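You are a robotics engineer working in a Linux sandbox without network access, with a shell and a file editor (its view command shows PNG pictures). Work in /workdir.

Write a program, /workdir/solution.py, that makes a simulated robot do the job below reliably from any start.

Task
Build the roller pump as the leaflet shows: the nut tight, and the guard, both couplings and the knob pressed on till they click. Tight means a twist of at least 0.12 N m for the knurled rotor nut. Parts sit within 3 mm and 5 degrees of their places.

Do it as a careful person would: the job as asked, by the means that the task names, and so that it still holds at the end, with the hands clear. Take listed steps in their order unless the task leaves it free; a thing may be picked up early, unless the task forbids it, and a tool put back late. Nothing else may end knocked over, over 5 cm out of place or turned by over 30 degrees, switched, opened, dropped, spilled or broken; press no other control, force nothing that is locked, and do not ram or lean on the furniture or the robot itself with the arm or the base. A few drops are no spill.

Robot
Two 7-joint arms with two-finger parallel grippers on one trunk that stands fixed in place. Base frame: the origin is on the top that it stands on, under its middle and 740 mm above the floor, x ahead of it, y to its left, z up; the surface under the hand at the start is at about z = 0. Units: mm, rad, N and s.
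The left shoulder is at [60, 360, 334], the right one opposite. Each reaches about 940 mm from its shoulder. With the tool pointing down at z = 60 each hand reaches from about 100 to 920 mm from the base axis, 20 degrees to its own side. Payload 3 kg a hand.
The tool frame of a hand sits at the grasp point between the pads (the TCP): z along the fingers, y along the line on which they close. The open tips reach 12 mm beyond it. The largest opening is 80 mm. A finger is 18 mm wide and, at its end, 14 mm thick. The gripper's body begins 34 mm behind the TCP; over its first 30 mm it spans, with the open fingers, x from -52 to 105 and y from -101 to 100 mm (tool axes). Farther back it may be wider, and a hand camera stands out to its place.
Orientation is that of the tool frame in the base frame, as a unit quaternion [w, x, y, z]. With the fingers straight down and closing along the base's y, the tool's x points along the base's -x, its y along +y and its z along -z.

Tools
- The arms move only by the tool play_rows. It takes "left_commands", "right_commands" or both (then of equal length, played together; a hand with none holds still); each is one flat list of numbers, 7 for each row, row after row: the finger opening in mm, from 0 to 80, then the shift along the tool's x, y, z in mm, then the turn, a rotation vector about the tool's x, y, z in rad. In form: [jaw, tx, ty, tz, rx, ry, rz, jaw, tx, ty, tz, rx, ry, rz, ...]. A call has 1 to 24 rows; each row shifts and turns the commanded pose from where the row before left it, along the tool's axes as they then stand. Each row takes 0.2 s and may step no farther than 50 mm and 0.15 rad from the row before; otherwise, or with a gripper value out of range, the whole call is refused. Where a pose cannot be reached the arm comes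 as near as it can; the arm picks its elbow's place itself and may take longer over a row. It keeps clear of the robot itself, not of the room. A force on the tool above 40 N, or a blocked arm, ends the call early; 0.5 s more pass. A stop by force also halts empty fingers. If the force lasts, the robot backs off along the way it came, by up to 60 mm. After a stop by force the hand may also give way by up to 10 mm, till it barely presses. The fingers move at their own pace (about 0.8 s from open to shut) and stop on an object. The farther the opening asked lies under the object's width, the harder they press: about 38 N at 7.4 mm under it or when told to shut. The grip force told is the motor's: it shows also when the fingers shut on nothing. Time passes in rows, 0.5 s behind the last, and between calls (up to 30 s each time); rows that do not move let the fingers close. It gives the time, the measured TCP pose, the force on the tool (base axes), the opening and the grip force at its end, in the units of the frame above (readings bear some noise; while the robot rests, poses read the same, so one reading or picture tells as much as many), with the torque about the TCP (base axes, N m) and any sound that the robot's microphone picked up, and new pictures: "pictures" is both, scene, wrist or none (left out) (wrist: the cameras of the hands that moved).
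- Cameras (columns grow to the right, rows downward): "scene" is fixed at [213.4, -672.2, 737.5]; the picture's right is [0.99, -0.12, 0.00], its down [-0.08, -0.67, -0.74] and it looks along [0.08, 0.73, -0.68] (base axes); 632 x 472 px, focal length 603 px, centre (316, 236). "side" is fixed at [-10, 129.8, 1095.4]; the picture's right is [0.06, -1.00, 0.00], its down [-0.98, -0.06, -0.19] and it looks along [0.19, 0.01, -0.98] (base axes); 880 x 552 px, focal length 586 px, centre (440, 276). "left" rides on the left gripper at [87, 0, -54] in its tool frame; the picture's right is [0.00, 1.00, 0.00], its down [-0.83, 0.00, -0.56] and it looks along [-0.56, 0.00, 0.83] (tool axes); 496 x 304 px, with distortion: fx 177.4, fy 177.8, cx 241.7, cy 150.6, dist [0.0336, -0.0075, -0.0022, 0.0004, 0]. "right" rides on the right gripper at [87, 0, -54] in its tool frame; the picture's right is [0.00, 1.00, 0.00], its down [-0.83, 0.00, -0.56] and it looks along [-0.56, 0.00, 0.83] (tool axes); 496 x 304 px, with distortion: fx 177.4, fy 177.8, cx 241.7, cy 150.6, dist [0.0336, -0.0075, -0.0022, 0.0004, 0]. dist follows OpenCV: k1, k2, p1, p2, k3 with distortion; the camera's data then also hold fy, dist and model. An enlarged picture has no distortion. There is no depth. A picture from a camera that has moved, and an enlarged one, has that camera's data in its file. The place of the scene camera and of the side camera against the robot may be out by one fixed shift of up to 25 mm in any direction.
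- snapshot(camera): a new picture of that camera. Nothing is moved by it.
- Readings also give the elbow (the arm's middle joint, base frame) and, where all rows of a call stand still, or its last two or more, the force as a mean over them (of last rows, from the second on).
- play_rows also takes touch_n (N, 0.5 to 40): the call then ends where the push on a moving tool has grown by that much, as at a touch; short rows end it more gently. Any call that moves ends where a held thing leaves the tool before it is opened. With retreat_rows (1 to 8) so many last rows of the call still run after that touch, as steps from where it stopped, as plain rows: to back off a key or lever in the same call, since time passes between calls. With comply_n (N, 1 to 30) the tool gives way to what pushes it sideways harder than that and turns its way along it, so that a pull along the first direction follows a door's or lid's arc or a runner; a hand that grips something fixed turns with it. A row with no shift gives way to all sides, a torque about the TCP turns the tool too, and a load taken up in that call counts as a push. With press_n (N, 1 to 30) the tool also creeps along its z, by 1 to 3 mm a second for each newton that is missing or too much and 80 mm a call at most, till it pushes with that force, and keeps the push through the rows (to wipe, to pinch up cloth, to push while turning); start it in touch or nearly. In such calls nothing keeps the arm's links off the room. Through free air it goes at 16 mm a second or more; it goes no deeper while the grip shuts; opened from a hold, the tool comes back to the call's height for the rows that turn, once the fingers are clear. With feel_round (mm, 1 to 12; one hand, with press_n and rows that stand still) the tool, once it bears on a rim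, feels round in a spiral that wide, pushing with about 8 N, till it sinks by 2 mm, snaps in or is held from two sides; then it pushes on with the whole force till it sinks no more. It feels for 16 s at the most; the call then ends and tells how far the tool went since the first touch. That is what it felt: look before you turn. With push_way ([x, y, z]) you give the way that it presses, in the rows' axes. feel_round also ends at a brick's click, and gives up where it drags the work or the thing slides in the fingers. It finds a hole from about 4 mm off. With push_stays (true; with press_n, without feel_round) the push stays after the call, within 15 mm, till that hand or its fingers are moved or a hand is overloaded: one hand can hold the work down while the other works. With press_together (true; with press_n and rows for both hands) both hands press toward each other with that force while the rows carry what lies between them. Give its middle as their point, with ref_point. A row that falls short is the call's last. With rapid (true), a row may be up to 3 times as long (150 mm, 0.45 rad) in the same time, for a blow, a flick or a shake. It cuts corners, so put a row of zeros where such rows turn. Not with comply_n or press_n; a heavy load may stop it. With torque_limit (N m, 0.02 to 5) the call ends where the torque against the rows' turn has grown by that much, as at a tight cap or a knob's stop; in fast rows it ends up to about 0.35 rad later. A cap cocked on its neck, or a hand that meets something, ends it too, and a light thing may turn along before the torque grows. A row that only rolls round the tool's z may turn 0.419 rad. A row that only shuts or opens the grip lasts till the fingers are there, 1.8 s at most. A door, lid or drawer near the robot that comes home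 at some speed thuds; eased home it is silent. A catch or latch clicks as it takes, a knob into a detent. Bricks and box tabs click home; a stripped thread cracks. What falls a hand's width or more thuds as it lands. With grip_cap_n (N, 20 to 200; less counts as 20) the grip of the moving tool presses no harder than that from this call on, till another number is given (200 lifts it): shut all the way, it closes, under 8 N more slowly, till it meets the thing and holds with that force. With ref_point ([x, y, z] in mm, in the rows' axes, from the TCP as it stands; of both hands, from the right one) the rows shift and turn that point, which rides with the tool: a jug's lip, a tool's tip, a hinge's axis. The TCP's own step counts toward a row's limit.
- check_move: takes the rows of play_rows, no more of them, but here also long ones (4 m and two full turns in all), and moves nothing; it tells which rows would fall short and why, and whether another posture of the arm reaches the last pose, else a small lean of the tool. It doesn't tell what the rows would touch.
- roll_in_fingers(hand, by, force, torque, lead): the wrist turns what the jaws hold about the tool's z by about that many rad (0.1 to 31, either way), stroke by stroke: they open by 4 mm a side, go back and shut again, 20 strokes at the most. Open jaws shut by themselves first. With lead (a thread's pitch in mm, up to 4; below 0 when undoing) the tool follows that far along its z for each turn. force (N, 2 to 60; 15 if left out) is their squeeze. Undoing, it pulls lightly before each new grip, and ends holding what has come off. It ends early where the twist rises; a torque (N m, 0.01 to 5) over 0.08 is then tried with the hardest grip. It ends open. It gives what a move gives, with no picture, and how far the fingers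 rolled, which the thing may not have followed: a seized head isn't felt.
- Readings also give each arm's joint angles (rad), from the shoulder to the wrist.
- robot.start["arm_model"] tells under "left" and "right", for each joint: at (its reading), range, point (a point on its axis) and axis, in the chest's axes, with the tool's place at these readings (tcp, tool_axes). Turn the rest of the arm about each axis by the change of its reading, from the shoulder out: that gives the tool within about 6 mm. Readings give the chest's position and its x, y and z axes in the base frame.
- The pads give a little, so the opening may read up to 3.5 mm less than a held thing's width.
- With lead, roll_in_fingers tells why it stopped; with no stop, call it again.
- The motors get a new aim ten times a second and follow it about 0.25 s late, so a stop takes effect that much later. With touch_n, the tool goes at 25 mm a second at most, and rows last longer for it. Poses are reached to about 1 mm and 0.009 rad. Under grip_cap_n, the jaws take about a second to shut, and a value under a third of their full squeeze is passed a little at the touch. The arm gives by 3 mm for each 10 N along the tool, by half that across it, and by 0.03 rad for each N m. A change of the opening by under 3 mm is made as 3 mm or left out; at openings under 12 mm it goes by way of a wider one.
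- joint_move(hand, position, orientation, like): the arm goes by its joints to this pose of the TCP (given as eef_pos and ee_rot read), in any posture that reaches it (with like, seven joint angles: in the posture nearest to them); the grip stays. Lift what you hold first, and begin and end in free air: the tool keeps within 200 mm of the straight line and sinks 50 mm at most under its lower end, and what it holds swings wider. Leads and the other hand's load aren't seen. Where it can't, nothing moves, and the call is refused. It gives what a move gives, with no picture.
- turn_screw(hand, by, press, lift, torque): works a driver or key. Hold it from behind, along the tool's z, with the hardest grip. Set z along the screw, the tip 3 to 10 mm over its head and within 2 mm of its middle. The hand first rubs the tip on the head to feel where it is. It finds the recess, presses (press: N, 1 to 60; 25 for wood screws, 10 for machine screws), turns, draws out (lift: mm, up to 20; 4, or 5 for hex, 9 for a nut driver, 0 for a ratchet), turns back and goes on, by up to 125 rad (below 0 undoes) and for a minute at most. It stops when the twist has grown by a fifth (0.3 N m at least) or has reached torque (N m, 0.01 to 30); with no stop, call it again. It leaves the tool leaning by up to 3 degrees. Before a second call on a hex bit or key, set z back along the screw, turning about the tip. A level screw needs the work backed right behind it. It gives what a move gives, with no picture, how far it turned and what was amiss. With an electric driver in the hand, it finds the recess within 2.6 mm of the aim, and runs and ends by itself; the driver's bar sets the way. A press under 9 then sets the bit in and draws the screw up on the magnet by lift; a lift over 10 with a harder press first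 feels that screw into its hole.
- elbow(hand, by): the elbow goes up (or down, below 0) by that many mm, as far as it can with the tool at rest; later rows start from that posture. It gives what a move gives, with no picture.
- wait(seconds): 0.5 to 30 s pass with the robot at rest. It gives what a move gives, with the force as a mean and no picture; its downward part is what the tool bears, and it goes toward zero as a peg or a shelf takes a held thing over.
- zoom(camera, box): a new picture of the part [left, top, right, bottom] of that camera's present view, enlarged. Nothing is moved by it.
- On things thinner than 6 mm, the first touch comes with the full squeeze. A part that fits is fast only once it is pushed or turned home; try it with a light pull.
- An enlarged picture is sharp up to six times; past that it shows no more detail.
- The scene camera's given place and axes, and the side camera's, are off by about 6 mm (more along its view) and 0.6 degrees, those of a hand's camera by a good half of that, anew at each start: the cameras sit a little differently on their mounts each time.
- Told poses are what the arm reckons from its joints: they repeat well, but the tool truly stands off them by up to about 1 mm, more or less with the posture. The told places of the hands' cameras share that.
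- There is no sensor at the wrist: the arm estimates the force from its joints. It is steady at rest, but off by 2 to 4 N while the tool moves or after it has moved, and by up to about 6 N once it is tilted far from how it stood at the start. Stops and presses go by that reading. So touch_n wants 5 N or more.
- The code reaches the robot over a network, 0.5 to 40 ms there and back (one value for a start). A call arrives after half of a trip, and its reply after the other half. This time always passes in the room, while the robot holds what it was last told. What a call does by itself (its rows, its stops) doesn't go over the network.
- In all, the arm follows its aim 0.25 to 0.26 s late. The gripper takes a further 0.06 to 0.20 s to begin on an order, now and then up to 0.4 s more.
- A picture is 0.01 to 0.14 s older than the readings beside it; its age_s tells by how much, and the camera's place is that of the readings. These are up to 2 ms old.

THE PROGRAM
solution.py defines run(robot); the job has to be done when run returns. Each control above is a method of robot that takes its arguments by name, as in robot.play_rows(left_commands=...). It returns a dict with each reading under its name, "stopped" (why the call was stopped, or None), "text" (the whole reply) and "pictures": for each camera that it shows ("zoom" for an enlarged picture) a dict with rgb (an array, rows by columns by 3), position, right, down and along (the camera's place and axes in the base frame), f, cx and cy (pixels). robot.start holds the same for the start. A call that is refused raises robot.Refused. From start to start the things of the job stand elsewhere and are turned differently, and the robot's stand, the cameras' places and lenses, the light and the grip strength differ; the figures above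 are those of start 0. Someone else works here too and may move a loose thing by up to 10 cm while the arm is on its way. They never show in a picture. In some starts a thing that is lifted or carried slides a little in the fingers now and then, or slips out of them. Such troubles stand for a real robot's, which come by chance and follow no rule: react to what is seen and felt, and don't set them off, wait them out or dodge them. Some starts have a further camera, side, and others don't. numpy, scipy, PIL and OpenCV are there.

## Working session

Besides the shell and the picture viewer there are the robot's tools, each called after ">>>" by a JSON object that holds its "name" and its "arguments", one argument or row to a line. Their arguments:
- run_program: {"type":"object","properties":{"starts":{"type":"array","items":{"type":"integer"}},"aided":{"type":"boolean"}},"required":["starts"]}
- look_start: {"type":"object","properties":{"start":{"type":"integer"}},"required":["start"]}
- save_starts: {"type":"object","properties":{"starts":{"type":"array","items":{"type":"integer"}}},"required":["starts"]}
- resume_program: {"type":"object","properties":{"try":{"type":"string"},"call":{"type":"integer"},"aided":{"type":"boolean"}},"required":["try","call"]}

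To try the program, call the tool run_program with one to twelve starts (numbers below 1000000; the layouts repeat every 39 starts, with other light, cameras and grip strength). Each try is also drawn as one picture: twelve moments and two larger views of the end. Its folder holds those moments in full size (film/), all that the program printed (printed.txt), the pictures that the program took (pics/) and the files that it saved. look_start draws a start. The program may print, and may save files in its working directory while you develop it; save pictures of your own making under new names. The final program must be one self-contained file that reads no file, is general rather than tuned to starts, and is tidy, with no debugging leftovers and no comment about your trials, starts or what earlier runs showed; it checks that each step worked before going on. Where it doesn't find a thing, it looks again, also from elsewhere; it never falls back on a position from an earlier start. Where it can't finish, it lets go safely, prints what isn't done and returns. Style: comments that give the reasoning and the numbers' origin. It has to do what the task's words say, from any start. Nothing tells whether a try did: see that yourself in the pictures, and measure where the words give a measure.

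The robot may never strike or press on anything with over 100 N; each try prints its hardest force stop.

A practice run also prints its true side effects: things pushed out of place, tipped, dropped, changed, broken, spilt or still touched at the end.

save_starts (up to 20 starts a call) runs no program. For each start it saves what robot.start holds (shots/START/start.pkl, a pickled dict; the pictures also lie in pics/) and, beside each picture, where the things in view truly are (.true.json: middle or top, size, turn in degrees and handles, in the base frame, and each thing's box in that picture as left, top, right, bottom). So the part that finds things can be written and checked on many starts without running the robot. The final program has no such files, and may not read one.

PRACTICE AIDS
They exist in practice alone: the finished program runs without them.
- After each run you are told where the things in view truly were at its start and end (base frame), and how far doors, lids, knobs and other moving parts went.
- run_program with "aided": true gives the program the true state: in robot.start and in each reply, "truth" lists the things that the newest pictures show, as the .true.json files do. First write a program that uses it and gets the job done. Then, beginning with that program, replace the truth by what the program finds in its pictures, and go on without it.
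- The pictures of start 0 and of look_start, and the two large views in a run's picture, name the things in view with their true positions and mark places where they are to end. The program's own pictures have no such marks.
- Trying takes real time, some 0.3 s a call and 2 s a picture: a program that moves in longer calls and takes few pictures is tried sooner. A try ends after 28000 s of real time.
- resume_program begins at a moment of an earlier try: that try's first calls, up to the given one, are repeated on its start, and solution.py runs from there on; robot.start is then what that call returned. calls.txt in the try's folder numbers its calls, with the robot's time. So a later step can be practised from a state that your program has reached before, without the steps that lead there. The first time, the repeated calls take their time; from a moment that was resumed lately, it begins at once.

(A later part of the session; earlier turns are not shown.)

```bash
cd /workdir && ls -la . src dev && wc -l src/*.py
```

```text
.:
total 128
drwxr-xr-x  9 agent agent  4096 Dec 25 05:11 .
drwxr-xr-x 22 root  root   4096 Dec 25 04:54 ..
drwxr-xr-x  2 agent agent  4096 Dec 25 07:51 dev
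drwxr-xr-x  2 agent agent  4096 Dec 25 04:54 pics
drwxr-xr-x 45 agent agent  4096 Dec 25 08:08 runs
drwxr-xr-x 41 agent agent  4096 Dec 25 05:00 shots
-rw-r--r--  1 agent agent 84093 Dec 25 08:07 solution.py
drwxr-xr-x  2 agent agent  4096 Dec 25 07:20 src
drwxr-xr-x  3 agent agent  4096 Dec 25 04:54 start0
drwxr-xr-x  2 agent agent  4096 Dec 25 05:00 view

dev:
total 176
drwxr-xr-x 2 agent agent  4096 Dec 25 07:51 .
drwxr-xr-x 9 agent agent  4096 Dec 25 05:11 ..
-rw-r--r-- 1 agent agent  1361 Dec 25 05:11 ba1.py
-rw-r--r-- 1 agent agent  1670 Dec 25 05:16 ba2.py
-rw-r--r-- 1 agent agent  2673 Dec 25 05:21 ba3.py
-rw-r--r-- 1 agent agent  4231 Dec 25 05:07 base.py
-rw-r--r-- 1 agent agent  1970 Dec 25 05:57 build.py
-rw-r--r-- 1 agent agent  2630 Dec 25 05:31 colstat.py
-rw-r--r-- 1 agent agent  3406 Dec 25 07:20 dump.py
-rw-r--r-- 1 agent agent  5686 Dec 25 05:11 fitdev.py
-rw-r--r-- 1 agent agent 60270 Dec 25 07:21 layouts.py
-rw-r--r-- 1 agent agent  1795 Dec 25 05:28 lib.py
-rw-r--r-- 1 agent agent  1216 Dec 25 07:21 mk_layouts.py
-rw-r--r-- 1 agent agent  2049 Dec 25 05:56 mock.py
-rw-r--r-- 1 agent agent   913 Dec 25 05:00 mont.py
-rw-r--r-- 1 agent agent  1518 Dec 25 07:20 offline.py
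-rw-r--r-- 1 agent agent   800 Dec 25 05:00 overview.py
-rw-r--r-- 1 agent agent   726 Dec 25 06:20 resume.py
-rw-r--r-- 1 agent agent  1007 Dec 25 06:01 shape.py
-rw-r--r-- 1 agent agent  1714 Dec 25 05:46 t_find.py
-rw-r--r-- 1 agent agent  1106 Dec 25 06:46 t_hold.py
-rw-r--r-- 1 agent agent  1299 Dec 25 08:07 x_hard.py
-rw-r--r-- 1 agent agent  1242 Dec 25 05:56 x_models.py
-rw-r--r-- 1 agent agent  1099 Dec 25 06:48 x_models2.py
-rw-r--r-- 1 agent agent  2408 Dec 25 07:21 x_plans.py
-rw-r--r-- 1 agent agent  1253 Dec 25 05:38 x_reach.py
-rw-r--r-- 1 agent agent   699 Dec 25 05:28 x_survey.py
-rw-r--r-- 1 agent agent  2035 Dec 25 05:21 x_under.py

src:
total 116
drwxr-xr-x 2 agent agent  4096 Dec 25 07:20 .
drwxr-xr-x 9 agent agent  4096 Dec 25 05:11 ..
-rw-r--r-- 1 agent agent   229 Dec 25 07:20 00_head.py
-rw-r--r-- 1 agent agent  2585 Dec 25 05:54 10_geometry.py
-rw-r--r-- 1 agent agent  8303 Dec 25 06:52 20_shapes.py
-rw-r--r-- 1 agent agent  4398 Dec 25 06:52 30_parts.py
-rw-r--r-- 1 agent agent  8459 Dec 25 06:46 40_views.py
-rw-r--r-- 1 agent agent  8768 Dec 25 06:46 50_finding.py
-rw-r--r-- 1 agent agent  9893 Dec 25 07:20 60_arm.py
-rw-r--r-- 1 agent agent  4014 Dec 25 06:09 70_planning.py
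-rw-r--r-- 1 agent agent  9280 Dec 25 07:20 80_bench.py
-rw-r--r-- 1 agent agent  3260 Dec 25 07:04 85_grips.py
-rw-r--r-- 1 agent agent 11034 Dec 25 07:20 87_handling.py
-rw-r--r-- 1 agent agent  6923 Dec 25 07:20 90_fitting.py
-rw-r--r-- 1 agent agent  2413 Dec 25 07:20 95_job.py
   11 src/00_head.py
   86 src/10_geometry.py
  156 src/20_shapes.py
   85 src/30_parts.py
  163 src/40_views.py
  163 src/50_finding.py
  196 src/60_arm.py
   78 src/70_planning.py
  174 src/80_bench.py
   82 src/85_grips.py
  219 src/87_handling.py
  131 src/90_fitting.py
   65 src/95_job.py
 1609 total
```

```bash
cd /workdir && cat src/00_head.py src/10_geometry.py src/20_shapes.py src/30_parts.py
```

```text
"""Builds the roller pump of the leaflet with two arms and their hand cameras."""

import itertools
import re
from dataclasses import dataclass, field

import cv2
import numpy as np
from scipy.spatial.transform import Rotation


# ---------------------------------------------------------------------------------------------
# Poses: 4 x 4 matrices, lengths in mm
# ---------------------------------------------------------------------------------------------

UP = np.array([0.0, 0.0, 1.0])


def pose(position=(0, 0, 0), axes=None):
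    matrix = np.eye(4)
    matrix[:3, 3] = position
    if axes is not None:
        matrix[:3, :3] = axes
    return matrix


def shift(x=0.0, y=0.0, z=0.0):
    return pose((x, y, z))


def turn(x=0.0, y=0.0, z=0.0):
    """A pure turn, given as a rotation vector."""
    return pose(axes=cv2.Rodrigues(np.array([x, y, z], float))[0])


def inverse(matrix):
    return pose(-matrix[:3, :3].T @ matrix[:3, 3], matrix[:3, :3].T)


def apply(matrix, points):
    return np.asarray(points, float) @ matrix[:3, :3].T + matrix[:3, 3]


def apply_each(matrices, points):
    """The points in each of the poses: an array of poses by points by 3."""
    matrices = np.asarray(matrices)
    return points @ matrices[:, :3, :3].transpose(0, 2, 1) + matrices[:, None, :3, 3]


def rotation_vector(matrix):
    return Rotation.from_matrix(matrix[:3, :3]).as_rotvec()


def heading(matrix):
    """The direction of a pose's x axis, seen from above."""
    return np.arctan2(matrix[1, 0], matrix[0, 0])


def lean(matrix):
    """How far a pose's z axis is from pointing up."""
    return np.arccos(np.clip(matrix[2, 2], -1, 1))


def wrap(angle, period=2 * np.pi):
    return (angle + period / 2) % period - period / 2


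def upright(x, y, z=0.0, yaw=0.0):
    return shift(x, y, z) @ turn(z=yaw)


def moved(matrix, step):
    """The pose after a step (shift, rotation vector) along its own axes."""
    return matrix @ shift(*step[:3]) @ turn(*step[3:])


def between(start, path, step, swing):
    """Poses from the start through the path, at most so many mm and rad apart."""
    poses = [start]
    for goal in path:
        here = poses[-1]
        way, angle = goal[:3, 3] - here[:3, 3], rotation_vector(inverse(here) @ goal)
        count = int(max(norm(way) / step, norm(angle) / swing) - 1e-6) + 1
        poses += [shift(*way * k / count) @ here @ turn(*angle * k / count)
                  for k in range(1, count + 1)]
    return poses


def norm(vector):
    return np.linalg.norm(vector, axis=-1)



def grid(low, high, spacing, height):
    """Level points from corner to corner, as an array of rows (y) by columns (x) by 3."""
    x, y = np.meshgrid(*(np.arange(a, b + 1e-6, spacing) for a, b in zip(low, high)))
    return np.dstack([x, y, np.full(x.shape, float(height))])
# ---------------------------------------------------------------------------------------------
# Shapes: every solid is a profile swept round a point (a turned part) or round a rectangle
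# ---------------------------------------------------------------------------------------------

class Solid:
    """A profile of (distance from the core, height) corners, swept round the core rectangle.

    The profile runs anticlockwise: out along the bottom, up the outside, in along the top and,
    if it is hollow, down the bore. `lines` are the corners that show as a line even where
    they are not on the outline. A solid that isn't `drawn` only hides what is behind it.
    """

    def __init__(self, profile, at=(0, 0), core=(0, 0), lines=(), drawn=True, opaque=True):
        self.profile = np.array(profile, float)
        self.at, self.core = np.array(at, float), np.array(core, float)
        self.lines, self.drawn, self.opaque = lines, drawn, opaque
        step = np.roll(self.profile, -1, 0) - self.profile
        self.normals = np.stack([step[:, 1], -step[:, 0]], 1) / norm(step)[:, None]
        self.bore, self.radius = self.profile[:, 0].min() or -np.inf, self.profile[:, 0].max()
        self.low, self.high = self.profile[:, 1].min(), self.profile[:, 1].max()
        # The section as a 0.1 mm grid, worn down by 0.2 mm so that no edge hides itself.
        cells = np.round((self.profile - [0, self.low]) * 10 + 4).astype(np.int32)
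        cells[cells[:, 0] == 4, 0] = 0
        self.section = np.zeros(cells.max(0)[::-1] + 5, np.uint8)
        cv2.fillPoly(self.section, [cells], 1)
        self.section = cv2.erode(self.section, np.ones((5, 5), np.uint8)).astype(bool)

    def outward(self, points):
        """Level distance of points from the core."""
        return norm(np.maximum(np.abs(points[..., :2] - self.at) - self.core, 0))

    def distance(self, points):
        """Distance of points from the solid, taken as a plain tube; 0 or less inside."""
        outward = self.outward(points)
        beside = np.maximum(outward - self.radius, self.bore - outward)
        over = np.maximum(points[..., 2] - self.high, self.low - points[..., 2])
        outside = np.hypot(np.maximum(beside, 0), np.maximum(over, 0))
        return outside + np.minimum(np.maximum(beside, over), 0)

    def hides(self, points, eye):
        """Which of the points lie behind this solid, seen from the eye."""
        ray = eye - points
        ray[np.abs(ray) < 1e-9] = 1e-9
        low = np.append(self.at - self.core - self.radius, self.low)
        high = np.append(self.at + self.core + self.radius, self.high)
        first, second = (low - points) / ray, (high - points) / ray
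        enter = np.maximum(np.minimum(first, second).max(1), 0)
        leave = np.minimum(np.maximum(first, second).min(1), 1)
        hidden = enter < leave
        if hidden.any():
            along = np.linspace(enter[hidden], leave[hidden], 40).T[..., None]
            probes = points[hidden, None] + along * ray[hidden, None]
            rows = np.clip((probes[..., 2] - self.low) * 10 + 4.5, 0, len(self.section) - 1)
            columns = np.minimum(self.outward(probes) * 10 + 4.5, self.section.shape[1] - 1)
            hidden[hidden] = self.section[rows.astype(int), columns.astype(int)].any(1)
        return hidden

    def rim(self, distance, spacing):
        """Points and outward directions round the core, at that distance from it."""
        count = max(2 if self.core.any() else 3, int(distance * np.pi / 2 / spacing + 0.5))
        angle = (np.arange(4 * count) + 0.5) * np.pi / 2 / count
        out = [np.stack([np.cos(angle), np.sin(angle)], 1)]
        feet = [np.sign(out[0]) * self.core]
        for axis in (0, 1):
            count = int(2 * self.core[axis] / spacing)
            for side in (-1, 1):
                foot, way = np.zeros((count, 2)), np.zeros((count, 2))
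                foot[:, axis] = ((np.arange(count) + 0.5) * 2 / max(count, 1) - 1) * self.core[axis]
                foot[:, 1 - axis], way[:, 1 - axis] = side * self.core[1 - axis], side
                feet.append(foot)
                out.append(way)
        out = np.vstack(out)
        return self.at + np.vstack(feet) + distance * out, out

    def filling(self):
        """Points just under the solid's outside, which show how far its patch should reach."""
        spacing = max(3.0, (self.radius + self.core.max()) / 8)
        level = self.rim(self.radius - 0.7, spacing)[0]
        heights = np.linspace(self.low + 0.7, self.high - 0.7, 3)
        return np.vstack([np.column_stack([level, np.full(len(level), z)]) for z in heights])

    def edges(self, eye, spacing):
        """Points and tangents of the lines that the eye would see, if nothing were in the way."""
        def facing(points, out, normal):
            ray = eye - points
            return normal[0] * (ray[:, :2] * out).sum(1) + normal[1] * ray[:, 2] > 0

        found = []
        angle = (np.arange(120) + 0.5) * np.pi / 60
        around = np.stack([np.cos(angle), np.sin(angle)], 1)
        feet = self.at + np.sign(around) * self.core
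        for i, (distance, height) in enumerate(self.profile):
            before, after = self.normals[i - 1], self.normals[i]
            if distance > 0:
                level, out = self.rim(distance, spacing)
                points = np.column_stack([level, np.full(len(level), height)])
                one, other = facing(points, out, before), facing(points, out, after)
                convex = before[0] * after[1] - before[1] * after[0] > 0
                keep = one | other if i in self.lines else (one != other) & convex
                tangents = np.column_stack([-out[:, 1], out[:, 0], np.zeros(len(out))])
                found.append((points[keep], tangents[keep], i, out[keep]))  #DEV found.append((points[keep], tangents[keep]))
            end = self.profile[(i + 1) % len(self.profile)]
            count = int((end[1] - height) / spacing)
            if after[0] > 0 and count > 0:
                starts = np.column_stack([feet + distance * around, np.full(120, height)])
                ends = np.column_stack([feet + end[0] * around, np.full(120, end[1])])
                seen = facing(starts, around, after)
                for k in np.flatnonzero(seen != np.roll(seen, 1)):
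                    way = ends[k] - starts[k]
                    points = starts[k] + np.outer((np.arange(count) + 0.5) / count, way)
                    found.append((points, np.tile(way / norm(way), (count, 1)), i + 0.5, np.tile(around[k], (count, 1))))  #DEV found.append((points, np.tile(way / norm(way), (count, 1))))
        return found


def post(radius, low, high, bevel=0.0, **options):
    """A solid cylinder, or with `core` a box, with a bevel round its top."""
    top = [(radius, high - bevel), (radius - bevel, high)] if bevel else [(radius, high)]
    return Solid([(0, low), (radius, low), *top, (0, high)], **options)


def block(half_x, half_y, low, high, corner=0.5, **options):
    return post(corner, low, high, core=(half_x - corner, half_y - corner), **options)


def tube(inner, outer, low, high, **options):
    return Solid([(inner, low), (outer, low), (outer, high), (inner, high)], **options)


def mark(radius, height, **options):
    """A line on a level face: the rim of a hole or of a patch of colour."""
    profile = [(0, height - 0.2), (radius - 0.2, height - 0.2), (radius, height), (0, height)]
    return Solid(profile, lines=(2,), opaque=False, **options)


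def hidden_by(scene, points, eye):
    """Which of the points (base frame) a scene, a list of (solids, pose), hides from the eye."""
    hidden = np.zeros(len(points), bool)
    for solids, place in scene:
        back = inverse(place)
        local, local_eye = apply(back, points), apply(back, eye)
        for solid in solids:
            if solid.opaque:
                hidden |= solid.hides(local, local_eye)
    return hidden




def gap(scene, points):
    """Distance of each point (base frame) from the nearest solid of a scene."""
    nearest = np.full(points.shape[:-1], np.inf)
    for solids, place in scene:
        local = apply(inverse(place), points)
        for solid in solids:
            nearest = np.minimum(nearest, solid.distance(local))
    return nearest

# ---------------------------------------------------------------------------------------------
# The pump. Sizes are the parts' own, in mm; each frame lies in the middle of the part's foot.
# ---------------------------------------------------------------------------------------------

PINS = [(17, 17), (-17, 17), (-17, -17), (17, -17)]
PORTS = {"inlet coupling": (61.2, -15.5), "outlet coupling": (61.2, 15.5)}
KNOB_SHAFT = (94.0, -36.0)
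DECK = 46.0  # height of the base's top; the base's frame lies on it, x towards the lugs

RING = Solid([(38.4, 0), (42, 0), (42, 4.4), (41.4, 5), (39, 5), (38.4, 4.4)])
LUGS = [block(7.8, 2.3, 0, 6, corner=1, at=(62, side * 29.05)) for side in (-1, 1)]
SHAFT = [block(3.9, 3.9, 0, 25), post(3, 25, 48.2, bevel=1.2)]
BOX = [block(90, 56, -DECK, 0, corner=3, at=(22, 0), drawn=False),
       block(114, 14, -DECK, 10 - DECK, at=(22, 0), drawn=False)]  # and its two bolted tabs
DIAL = [post(5.8, 0, 2.2, bevel=0.4, at=KNOB_SHAFT), post(3, 2.2, 13.5, bevel=1.2, at=KNOB_SHAFT)]
BASE = [RING, *LUGS, *SHAFT, *DIAL, *BOX]

ROTOR = [block(24, 24, 0, 8, corner=7, lines=(2,)), block(6.9, 6.9, 8, 26.6, lines=(2,)),
         *(post(2.9, 8, 32.7, bevel=1.2, at=pin) for pin in PINS)]
ROLLER = [Solid([(3.2, 0), (9.5, 0), (10, 0.5), (10, 17.5), (9.5, 18), (4.3, 18), (3.2, 16.9)],
                lines=(3, 4, 5, 6))]
PLATE = [block(24, 24, 0, 8, corner=7, lines=(2,)),
         *(mark(3.65, 8, at=at) for at in [(0, 0), *PINS])]
NUT = [Solid([(0, 0), (7, 0), (7, 3.7), (12.05, 3.7), (12.05, 14), (0, 14)], lines=(4,)),
       mark(3.4, 14)]
CASSETTE = [tube(42.9, 48, 0, 39.5, lines=(2, 3)),
            block(13.8, 25.9, 0, 39, corner=1, at=(60, 0), lines=(2,)),
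            *(post(10, 39, 40.4, at=port, lines=(2,)) for port in PORTS.values()),
            *(post(4, 40.4, 48.8, bevel=1.2, at=port) for port in PORTS.values())]
# The guard is clear; only a band round its rim and a ring round its handle show.
GUARD = [post(48, 0, 7.4, drawn=False, opaque=False), tube(45.8, 48, 5.7, 7.4),
         post(18, 7.4, 23.4, drawn=False, opaque=False), tube(16.5, 18, 21.7, 22.7)]
KNOB = [post(13.1, 0, 17.4, bevel=1.4), mark(10, 17.5)]
COUPLING = [post(8.45, 0, 13, lines=(1, 2)),
            Solid([(0, 13), (2.9, 13), (2.9, 18), (4, 18), (2.9, 23), (4, 23), (2.8, 29), (0, 29)],
                  lines=(3, 5, 6))]


def lying(radius, middle):
    """A round part on its side, its axis along x and the height `middle` over the origin."""
    return shift(z=radius) @ turn(y=np.pi / 2) @ shift(z=-middle)


@dataclass(eq=False)
class Kind:
    """What is known of a part before it is seen."""
    name: str
    solids: list
    colour: str
    band: tuple  # inner and outer radius and height of the patch of that colour, seen from above
    period: float  # the turn about its z after which it looks the same; 0 if it is round
    rests: list = field(default_factory=lambda: [pose()])  # the ways it can lie on a table
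    tinted: int = 2  # how many of its solids, from the first on, have the colour

    def __post_init__(self):
        self.height = max(solid.high for solid in self.solids)
        self.radius = max(norm(solid.at) + norm(solid.core) + solid.radius for solid in self.solids)
        self.cloud = np.vstack([solid.filling() for solid in self.solids[:self.tinted]])
        self.hull = np.vstack([solid.filling() for solid in self.solids])


@dataclass(eq=False)
class Thing:
    """A part where it was seen, with the share of its outline that the picture bore out."""
    kind: Kind
    place: np.ndarray
    score: float = 1.0

    @property
    def middle(self):
        return apply(self.place, [0, 0, self.kind.height / 2])


QUARTER, WHOLE = np.pi / 2, 2 * np.pi
base = Kind("pump base", BASE, "dark", (38, 43, 3), WHOLE, tinted=3)
rotor = Kind("rotor", ROTOR, "orange", (0, 24, 7), QUARTER)
roller = Kind("roller", ROLLER, "grey", (0, 11, 14), 0, tinted=1)
plate = Kind("plate", PLATE, "yellow", (0, 24, 6), QUARTER, tinted=1)
nut = Kind("nut", NUT, "dark", (0, 12, 10), 0, tinted=1)
cassette = Kind("cassette", CASSETTE, "teal", (38, 52, 30), WHOLE)
guard = Kind("guard", GUARD, "grey", (0, 47, 8), 0, tinted=1)
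knob = Kind("knob", KNOB, "grey", (0, 13, 12), 0, tinted=1)
inlet = Kind("inlet coupling", COUPLING, "blue", (0, 10, 9), 0, [lying(8.45, 10)])
outlet = Kind("outlet coupling", COUPLING, "red", (0, 10, 9), 0, [lying(8.45, 10)])
```

```bash
cd /workdir && cat src/40_views.py src/50_finding.py
```

```text
# ---------------------------------------------------------------------------------------------
# Pictures, and fitting a shape's edges to them
# ---------------------------------------------------------------------------------------------

class View:
    """An enlarged (so undistorted) picture of a hand camera, with the tool's pose at the time."""

    def __init__(self, picture, tool, camera, scene=()):
        self.rgb, self.tool, self.camera, self.scene = picture["rgb"], tool, camera, list(scene)
        self.focal = picture["f"]
        self.centre = np.array([picture["cx"], picture["cy"]]) - 0.5  # to pixel indices
        self.size = np.array(self.rgb.shape[1::-1])
        lab = cv2.cvtColor(self.rgb.astype(np.float32) / 255, cv2.COLOR_RGB2Lab)
        # Colour counts for more than brightness, since shadows change only the latter.
        self.lab = cv2.GaussianBlur(lab * np.float32([1, 1.5, 1.5]), (0, 0), 0.8)

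    @property
    def pose(self):
        return self.tool @ self.camera.mount

    @property
    def eye(self):
        return self.pose[:3, 3]

    def depth(self, points):
        return apply(inverse(self.pose), points)[..., 2]

    def project(self, points):
        local = apply(inverse(self.pose), points)
        return local[..., :2] / np.maximum(local[..., 2:], 1) * self.focal + self.centre

    def on_level(self, pixels, height):
        """Where the rays of these pixels meet the level plane at that height."""
        slopes = (np.asarray(pixels, float) - self.centre) / self.focal
        rays = np.concatenate([slopes, np.ones_like(slopes[..., :1])], -1) @ self.pose[:3, :3].T
        return self.eye + rays * (height - self.eye[2]) / np.minimum(rays[..., 2:], -1e-3)

    def holds(self, pixels, margin=3):
        return ((pixels > margin) & (pixels < self.size - 1 - margin)).all(-1)

    def sample(self, image, pixels):
        pixels = pixels.astype(np.float32)
        return cv2.remap(image, pixels[..., 0], pixels[..., 1], cv2.INTER_LINEAR,
                         borderMode=cv2.BORDER_REPLICATE)

    def edges(self, solids, place, scene=()):
        """Points (base frame) on the shape's visible lines, and their normals in the picture."""
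        eye = apply(inverse(place), self.eye)
        spacing = 5 * max(self.depth(place[:3, 3]), 60) / self.focal  # a point every 5 pixels
        lines = [line for solid in solids if solid.drawn for line in solid.edges(eye, spacing)]
        points = apply(place, np.vstack([line[0] for line in lines]))
        tangents = np.vstack([line[1] for line in lines]) @ place[:3, :3].T
        keep = self.holds(self.project(points))
        keep[keep] = ~hidden_by([(solids, place), *scene, *self.scene], points[keep], self.eye)
        points, tangents = points[keep], tangents[keep]
        along = self.project(points + 0.1 * tangents) - self.project(points)
        along /= norm(along)[:, None] + 1e-9
        return points, np.column_stack([-along[:, 1], along[:, 0]])

    def nearest_edges(self, points, normals, reach):
        """How far along each normal the best edge within reach (pixels) lies, and its contrast."""
        offsets = np.arange(-reach - 1, reach + 1.01, 0.5)
        line = self.project(points)[:, None] + offsets[:, None] * normals[:, None]
        aside = 1.5 * normals[:, None, ::-1] * [1, -1]
        colours = sum(self.sample(self.lab, line + k * aside) for k in (-1, 0, 1)) / 3
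        contrast = norm(colours[:, 2:] - colours[:, :-2])
        left, middle, right = contrast[:, :-2], contrast[:, 1:-1], contrast[:, 2:]
        offsets = offsets[2:-2]
        merit = np.sqrt(middle) * np.exp(-0.8 * (offsets / reach) ** 2)
        merit[(middle < left) | (middle <= right)] = 0
        best = np.arange(len(points)), merit.argmax(1)
        bend = np.minimum(left[best] - 2 * middle[best] + right[best], -1e-6)
        fine = np.clip(0.25 * (left[best] - right[best]) / bend, -0.5, 0.5)
        return offsets[best[1]] + fine, np.where(merit[best] > 0, middle[best], 0)


def support(solids, place, views, scene=()):
    """The share of the shape's visible lines that have an edge in the pictures, 0 to 1."""
    hits = []
    for view in views:
        points, normals = view.edges(solids, place, scene)
        if len(points):
            offsets, contrast = view.nearest_edges(points, normals, 3)
            found = (view.project(points) + offsets[:, None] * normals)[None]
            along = normals[:, ::-1] * [0.5, -0.5]
            crossing = norm(view.sample(view.lab, found + along) - view.sample(view.lab, found - along))
            # Grain and wood give contrasts up to about 1. A true edge lies within 1.5 pixels,
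            # and the colour changes across it rather than along it.
            hits.append(np.clip(contrast - 0.8 - 1.5 * crossing[0], 0, 1)
                        * np.clip(2 - np.abs(offsets), 0, 1))
    return float(np.concatenate(hits).mean()) if sum(map(len, hits)) > 12 else 0.0


def best_of(solids, place, changes, view, blur, scene=()):
    """The pose after that one of the changes (base frame) which lays most lines on edges.

    An edge counts if it lies within `blur` (mm) of the line.
    """
    points, normals = view.edges(solids, place, scene)
    if len(points) < 5:
        return place
    pixels = view.project(apply_each(changes, points))
    across = normals * max(0.75, blur * view.focal / view.depth(place[:3, 3]))
    contrast = norm(view.sample(view.lab, pixels + across) - view.sample(view.lab, pixels - across))
    return changes[np.sqrt(np.minimum(contrast, 15)).mean(1).argmax()] @ place


def slide(solids, place, view, reach, scene=()):
    """The pose, shifted level by up to `reach`, that suits the picture best."""
    for span in (reach, reach / 4):
        shifts = [shift(*way) for way in grid([-span] * 2, [span] * 2, span / 8, 0).reshape(-1, 3)]
        place = best_of(solids, place, shifts, view, span / 12, scene)
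    return place


def fit(solids, place, views, freedom, reach, scene=(), about=None, mount_freedom=(0,) * 6):
    """Move a shape till its lines lie on the pictures' edges; returns its pose.

    `freedom` is how far (mm, rad) it may be off along and about its own axes, or those of the
    pose `about`; `reach` (mm) is how far edges are looked for at first. With `mount_freedom`,
    the mount of the views' camera is adjusted too.
    """
    frame = place if about is None else about
    within = inverse(frame) @ place
    spread = np.array([*freedom, *mount_freedom], float)
    free = spread > 0
    total = np.zeros(12)
    for share in (1, 0.8, 0.6, 0.4, 0.25, 0.15, 0, 0):
        rows, misses, weights, scales = [], [], [], []
        for view in views:
            points, normals = view.edges(solids, place, scene)
            if len(points) < 5:
                continue
            seen = apply(inverse(view.pose), points)
            pixels = max(2.5, share * reach * view.focal / seen[:, 2].mean())
            offsets, contrast = view.nearest_edges(points, normals, pixels)
            # How each point moves along its normal as it moves in the camera's frame.
            slope = np.column_stack([normals, -(normals * seen[:, :2]).sum(1) / seen[:, 2]])
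            slope *= view.focal / seen[:, 2:]
            own = slope @ view.pose[:3, :3].T @ frame[:3, :3]
            rows.append(np.hstack([own, np.cross(apply(inverse(frame), points), own),
                                   -slope, -np.cross(seen, slope)]))
            misses.append(offsets)
            weights.append(np.clip(contrast / 3, 0, 1) ** 2)
            scales.append(np.full(len(points), pixels))
        if not rows:
            break
        rows = np.vstack(rows)[:, free]
        misses, weights, scales = map(np.concatenate, (misses, weights, scales))
        step = np.zeros(12)
        # Neighbouring points share their errors, so each counts a tenth against the prior.
        for tolerance in (0.8, 0.5, 0.35, 0.3, 0.3):
            left = (misses - rows @ step[free]) / (tolerance * scales)
            weighted = rows.T * (0.1 * weights / (1 + left ** 2) ** 2)
            step[free] = np.linalg.solve(weighted @ rows + np.diag(spread[free] ** -2),
                                         weighted @ misses - total[free] / spread[free] ** 2)
        total += step
        frame = moved(frame, step[:6])
        place = frame @ within
        views[0].camera.mount = moved(views[0].camera.mount, step[6:])
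    return place



# ---------------------------------------------------------------------------------------------
# Finding things: patches of colour say where to look, the outline says what is there
# ---------------------------------------------------------------------------------------------

WORK_AREA = np.array([[-40.0, -640.0], [660.0, 640.0]])  # what lies beyond is out of reach

# Hue (degrees), its tolerance and least strength, in log colour ratios against the table's wood.
# Taking them against the wood cancels the camera's colour cast and exposure.
HUES = {"red": (5, 22, 0.25), "orange": (-42, 24, 0.25), "yellow": (-90, 22, 0.25),
        "teal": (168, 26, 0.22), "blue": (120, 22, 0.42)}


def shows(view, points, scene=()):
    """Which of the points lie in the picture, with nothing known in front of them."""
    seen = view.holds(view.project(points)) & (view.depth(points) > 20)
    seen[seen] = ~hidden_by([*scene, *view.scene], points[seen], view.eye)
    return seen


def colours(view, scene=()):
    """For each colour name, a picture that is 1 where the view has that colour."""
    red, green, blue = cv2.split(np.log(cv2.GaussianBlur(np.float32(view.rgb), (0, 0), 0.8) + 8))
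    tones = np.dstack([green, red - green, blue - green])
    table = grid(*WORK_AREA, 12, 0).reshape(-1, 3)
    table = table[shows(view, table, scene)]
    wood = view.sample(tones, view.project(table)[None])[0] if len(table) > 9 else tones[::9, ::9]
    light, warm, cool = cv2.split(tones - np.median(wood.reshape(-1, 3), 0))
    hue, strength = np.degrees(np.arctan2(cool, warm)), np.hypot(warm, cool)
    masks = {name: (np.abs(wrap(hue - middle, 360)) < tolerance) & (strength > least)
             for name, (middle, tolerance, least) in HUES.items()}
    masks["dark"] = (light < -0.5) & (strength < 0.42) & (cool > -0.03)
    # Wood is warm, so whatever has no colour of its own looks bluish beside it.
    masks["grey"] = masks["dark"] | (np.abs(hue - 115) < 35) & (strength > 0.065) & (strength < 0.42)
    masks["not wood"] = masks["dark"] | (strength > 0.09)
    return {name: np.float32(mask) for name, mask in masks.items()}


def patches(view, mask, band, level):
    """Middles of the patches in a mask that fill the band and stand free of their surroundings."""
    inner, outer, height = band
    corners = view.on_level(view.size * [[0, 0], [0, 1], [1, 0], [1, 1]], level + height)[:, :2]
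    low, high = np.maximum(corners.min(0), WORK_AREA[0]), np.minimum(corners.max(0), WORK_AREA[1])
    if (high - low < 4).any():
        return []
    points = grid(low, high, 2, level + height)
    pixels = view.project(points)
    flat = view.sample(mask, pixels) * view.holds(pixels)
    distance = norm(grid([-outer - 9] * 2, [outer + 9] * 2, 2, 0))
    inside = (distance >= inner) & (distance <= outer)
    beside = (distance <= outer + 9) & ((distance < inner - 3) | (distance > outer + 3))
    merit = cv2.filter2D(flat, -1, np.float32(inside / inside.sum() - beside / beside.sum()))
    merit = cv2.GaussianBlur(merit, (0, 0), 1)
    peaks = (merit > 0.15) & (merit == cv2.dilate(merit, np.ones((int(outer) | 1,) * 2)))
    return points[peaks][np.argsort(-merit[peaks])] - height * UP


def filled(view, mask, kind, places):
    """For each pose of the part, the share of it that falls on the mask."""
    pixels = view.project(apply_each(places, kind.cloud))
    return (view.sample(mask, pixels) * view.holds(pixels)).mean(1)


def settle(kind, place, view, reach, scene=()):
    """Fit a part that may slide and turn on the level face it rests on; returns a Thing."""
    place = slide(kind.solids, place, view, reach, scene)
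    pivot = shift(*apply(place, [0, 0, kind.height / 2]))
    turns = kind.period or lean(place) > 0.5
    freedom = 3, 3, 0, 0, 0, 0.15 if turns else 0
    reach = 2 + kind.radius / 25 if turns else 0.6
    place = fit(kind.solids, place, [view], freedom, reach, scene, about=pivot)
    return Thing(kind, place, support(kind.solids, place, [view], scene))


def recognise(kind, view, masks, spot, scene=()):
    """The part of this kind that best explains the patch at the spot, or None."""
    # Blurred by a millimetre, a patch is filled best by a pose that is centred on it.
    mask, found = cv2.GaussianBlur(masks[kind.colour], (0, 0), view.focal / view.depth(spot)), []
    for rest in kind.rests:
        period = WHOLE if 0.5 < lean(rest) < 2.6 else kind.period
        yaws = np.arange(0, period, 0.1) if period else [0]
        slack = max(4, kind.radius / 8)
        spots = (spot + grid([-slack] * 2, [slack] * 2, slack / 3, 0)).reshape(-1, 3)
        places = np.array([turn(z=yaw) @ rest for yaw in yaws])[:, None].repeat(len(spots), 1)
        places[..., :3, 3] += spots
        places = places.reshape(-1, 4, 4)
        shares = filled(view, mask, kind, places)
        if shares.max() > 0.2:
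            thing = settle(kind, places[shares.argmax()], view, slack, scene)
            thing.score *= 0.7 + 0.3 * view.holds(view.project(apply(thing.place, kind.cloud))).mean()
            found.append(thing)
    return max(found, key=lambda thing: thing.score, default=None)


def sightings(kinds, views, scene=(), level=0.0):
    """All parts of these kinds that the views may show on a level face, some of them doubtful.

    Big parts come first, so that their ports and pins aren't taken for small parts.
    """
    masks, scene, found = [colours(view, scene) for view in views], list(scene), []
    for kind in sorted(kinds, key=lambda kind: -kind.radius):
        seen = []
        for view, mask in zip(views, masks):
            spots = np.reshape(patches(view, mask[kind.colour], kind.band, level), (-1, 3))
            hidden = hidden_by([*scene, *view.scene], spots + kind.band[2] * UP, view.eye)
            seen += [recognise(kind, view, mask, spot, scene) for spot in spots[~hidden][:10]]
        seen = distinct(thing for thing in seen
                        if thing and thing.score > 0.4 and gap(scene, thing.middle) > 3)
        if kind.radius > 30 and seen and seen[0].score > 0.6:
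            seen = seen[:1]  # there is only one of each of the big parts
            scene.append((kind.solids, seen[0].place))
        found += seen
    return distinct(found)


def distinct(things):
    """The best of those sightings that would stand in each other's place."""
    kept = []
    for thing in sorted(things, key=lambda thing: -thing.score):
        if all(norm(thing.middle - other.middle) > 15 for other in kept):
            kept.append(thing)
    return kept


# A leaflet is an A3 sheet that leans back by 138 mm over its height of 265 mm. Its frame lies in
# the middle of its lower edge, with x up the face and z out of it. It slides at a touch too light
# to be felt, so its solid is 6 mm too big all round, which is how well it is located.
LEAFLET = [block(155, 216, -90, 6, at=(150, 0))]
LEAFLET_LEAN = turn(y=-np.arctan2(265, 138))


def find_leaflets(views):
    """Poses of the leaflets: 420 mm of lower edge, with paper behind it and wood before it."""
    across = np.arange(-200, 201, 20)
    paper = apply(LEAFLET_LEAN, [(x, y, 0) for x in (5, 14) for y in across])
    front = [(x, y, 0) for x in (-14, -5) for y in across]
    ends = apply(LEAFLET_LEAN, [(x, side * y, 0) for x in (4, 9) for y in (220, 235, 250)
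                                for side in (-1, 1)])
    points = grid((250, -1200), (800, 1200), 4, 0)
    votes = np.zeros(points.shape[:2], np.float32)
    for view in views:
        seen = shows(view, points.reshape(-1, 3)).reshape(votes.shape)
        votes += (2 * view.sample(colours(view)["not wood"], view.project(points)) - 1) * seen
    votes = np.clip(votes, -1, 1)
    merits, yaws = [], np.arange(-0.3, 0.31, 0.03)
    for yaw in yaws:
        kernel = np.zeros((141, 141), np.float32)
        for probes, weight in ((paper, 0.5), (front, -0.35), (ends, -0.15)):
            cells = np.round(apply(turn(z=yaw), probes) / 4).astype(int) + 70
            np.add.at(kernel, (cells[:, 1], cells[:, 0]), weight / len(cells))
        merits.append(cv2.filter2D(votes, -1, kernel, borderType=cv2.BORDER_CONSTANT))
    merits, found = np.array(merits) * (np.abs(points[..., 0] - 490) < 120), []
    while merits.max() > 0.45:
        k, row, column = np.unravel_index(merits.argmax(), merits.shape)
        found.append(upright(*points[row, column], yaws[k]) @ LEAFLET_LEAN)
        merits[:, max(row - 90, 0):row + 90] = 0
    return found


# What stands of the robot itself on the table: the camera mast, and each arm's foot and column.
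FOOT = [block(80, 80, 0, 15, at=(-80, 0)), block(22, 95, 0, 15, corner=15), post(76, 0, 400)]
ROBOT = [([post(58, 0, 110), post(30, 110, 700)], pose()),
         (FOOT, shift(60, 360)), (FOOT, shift(60, -360))]
```

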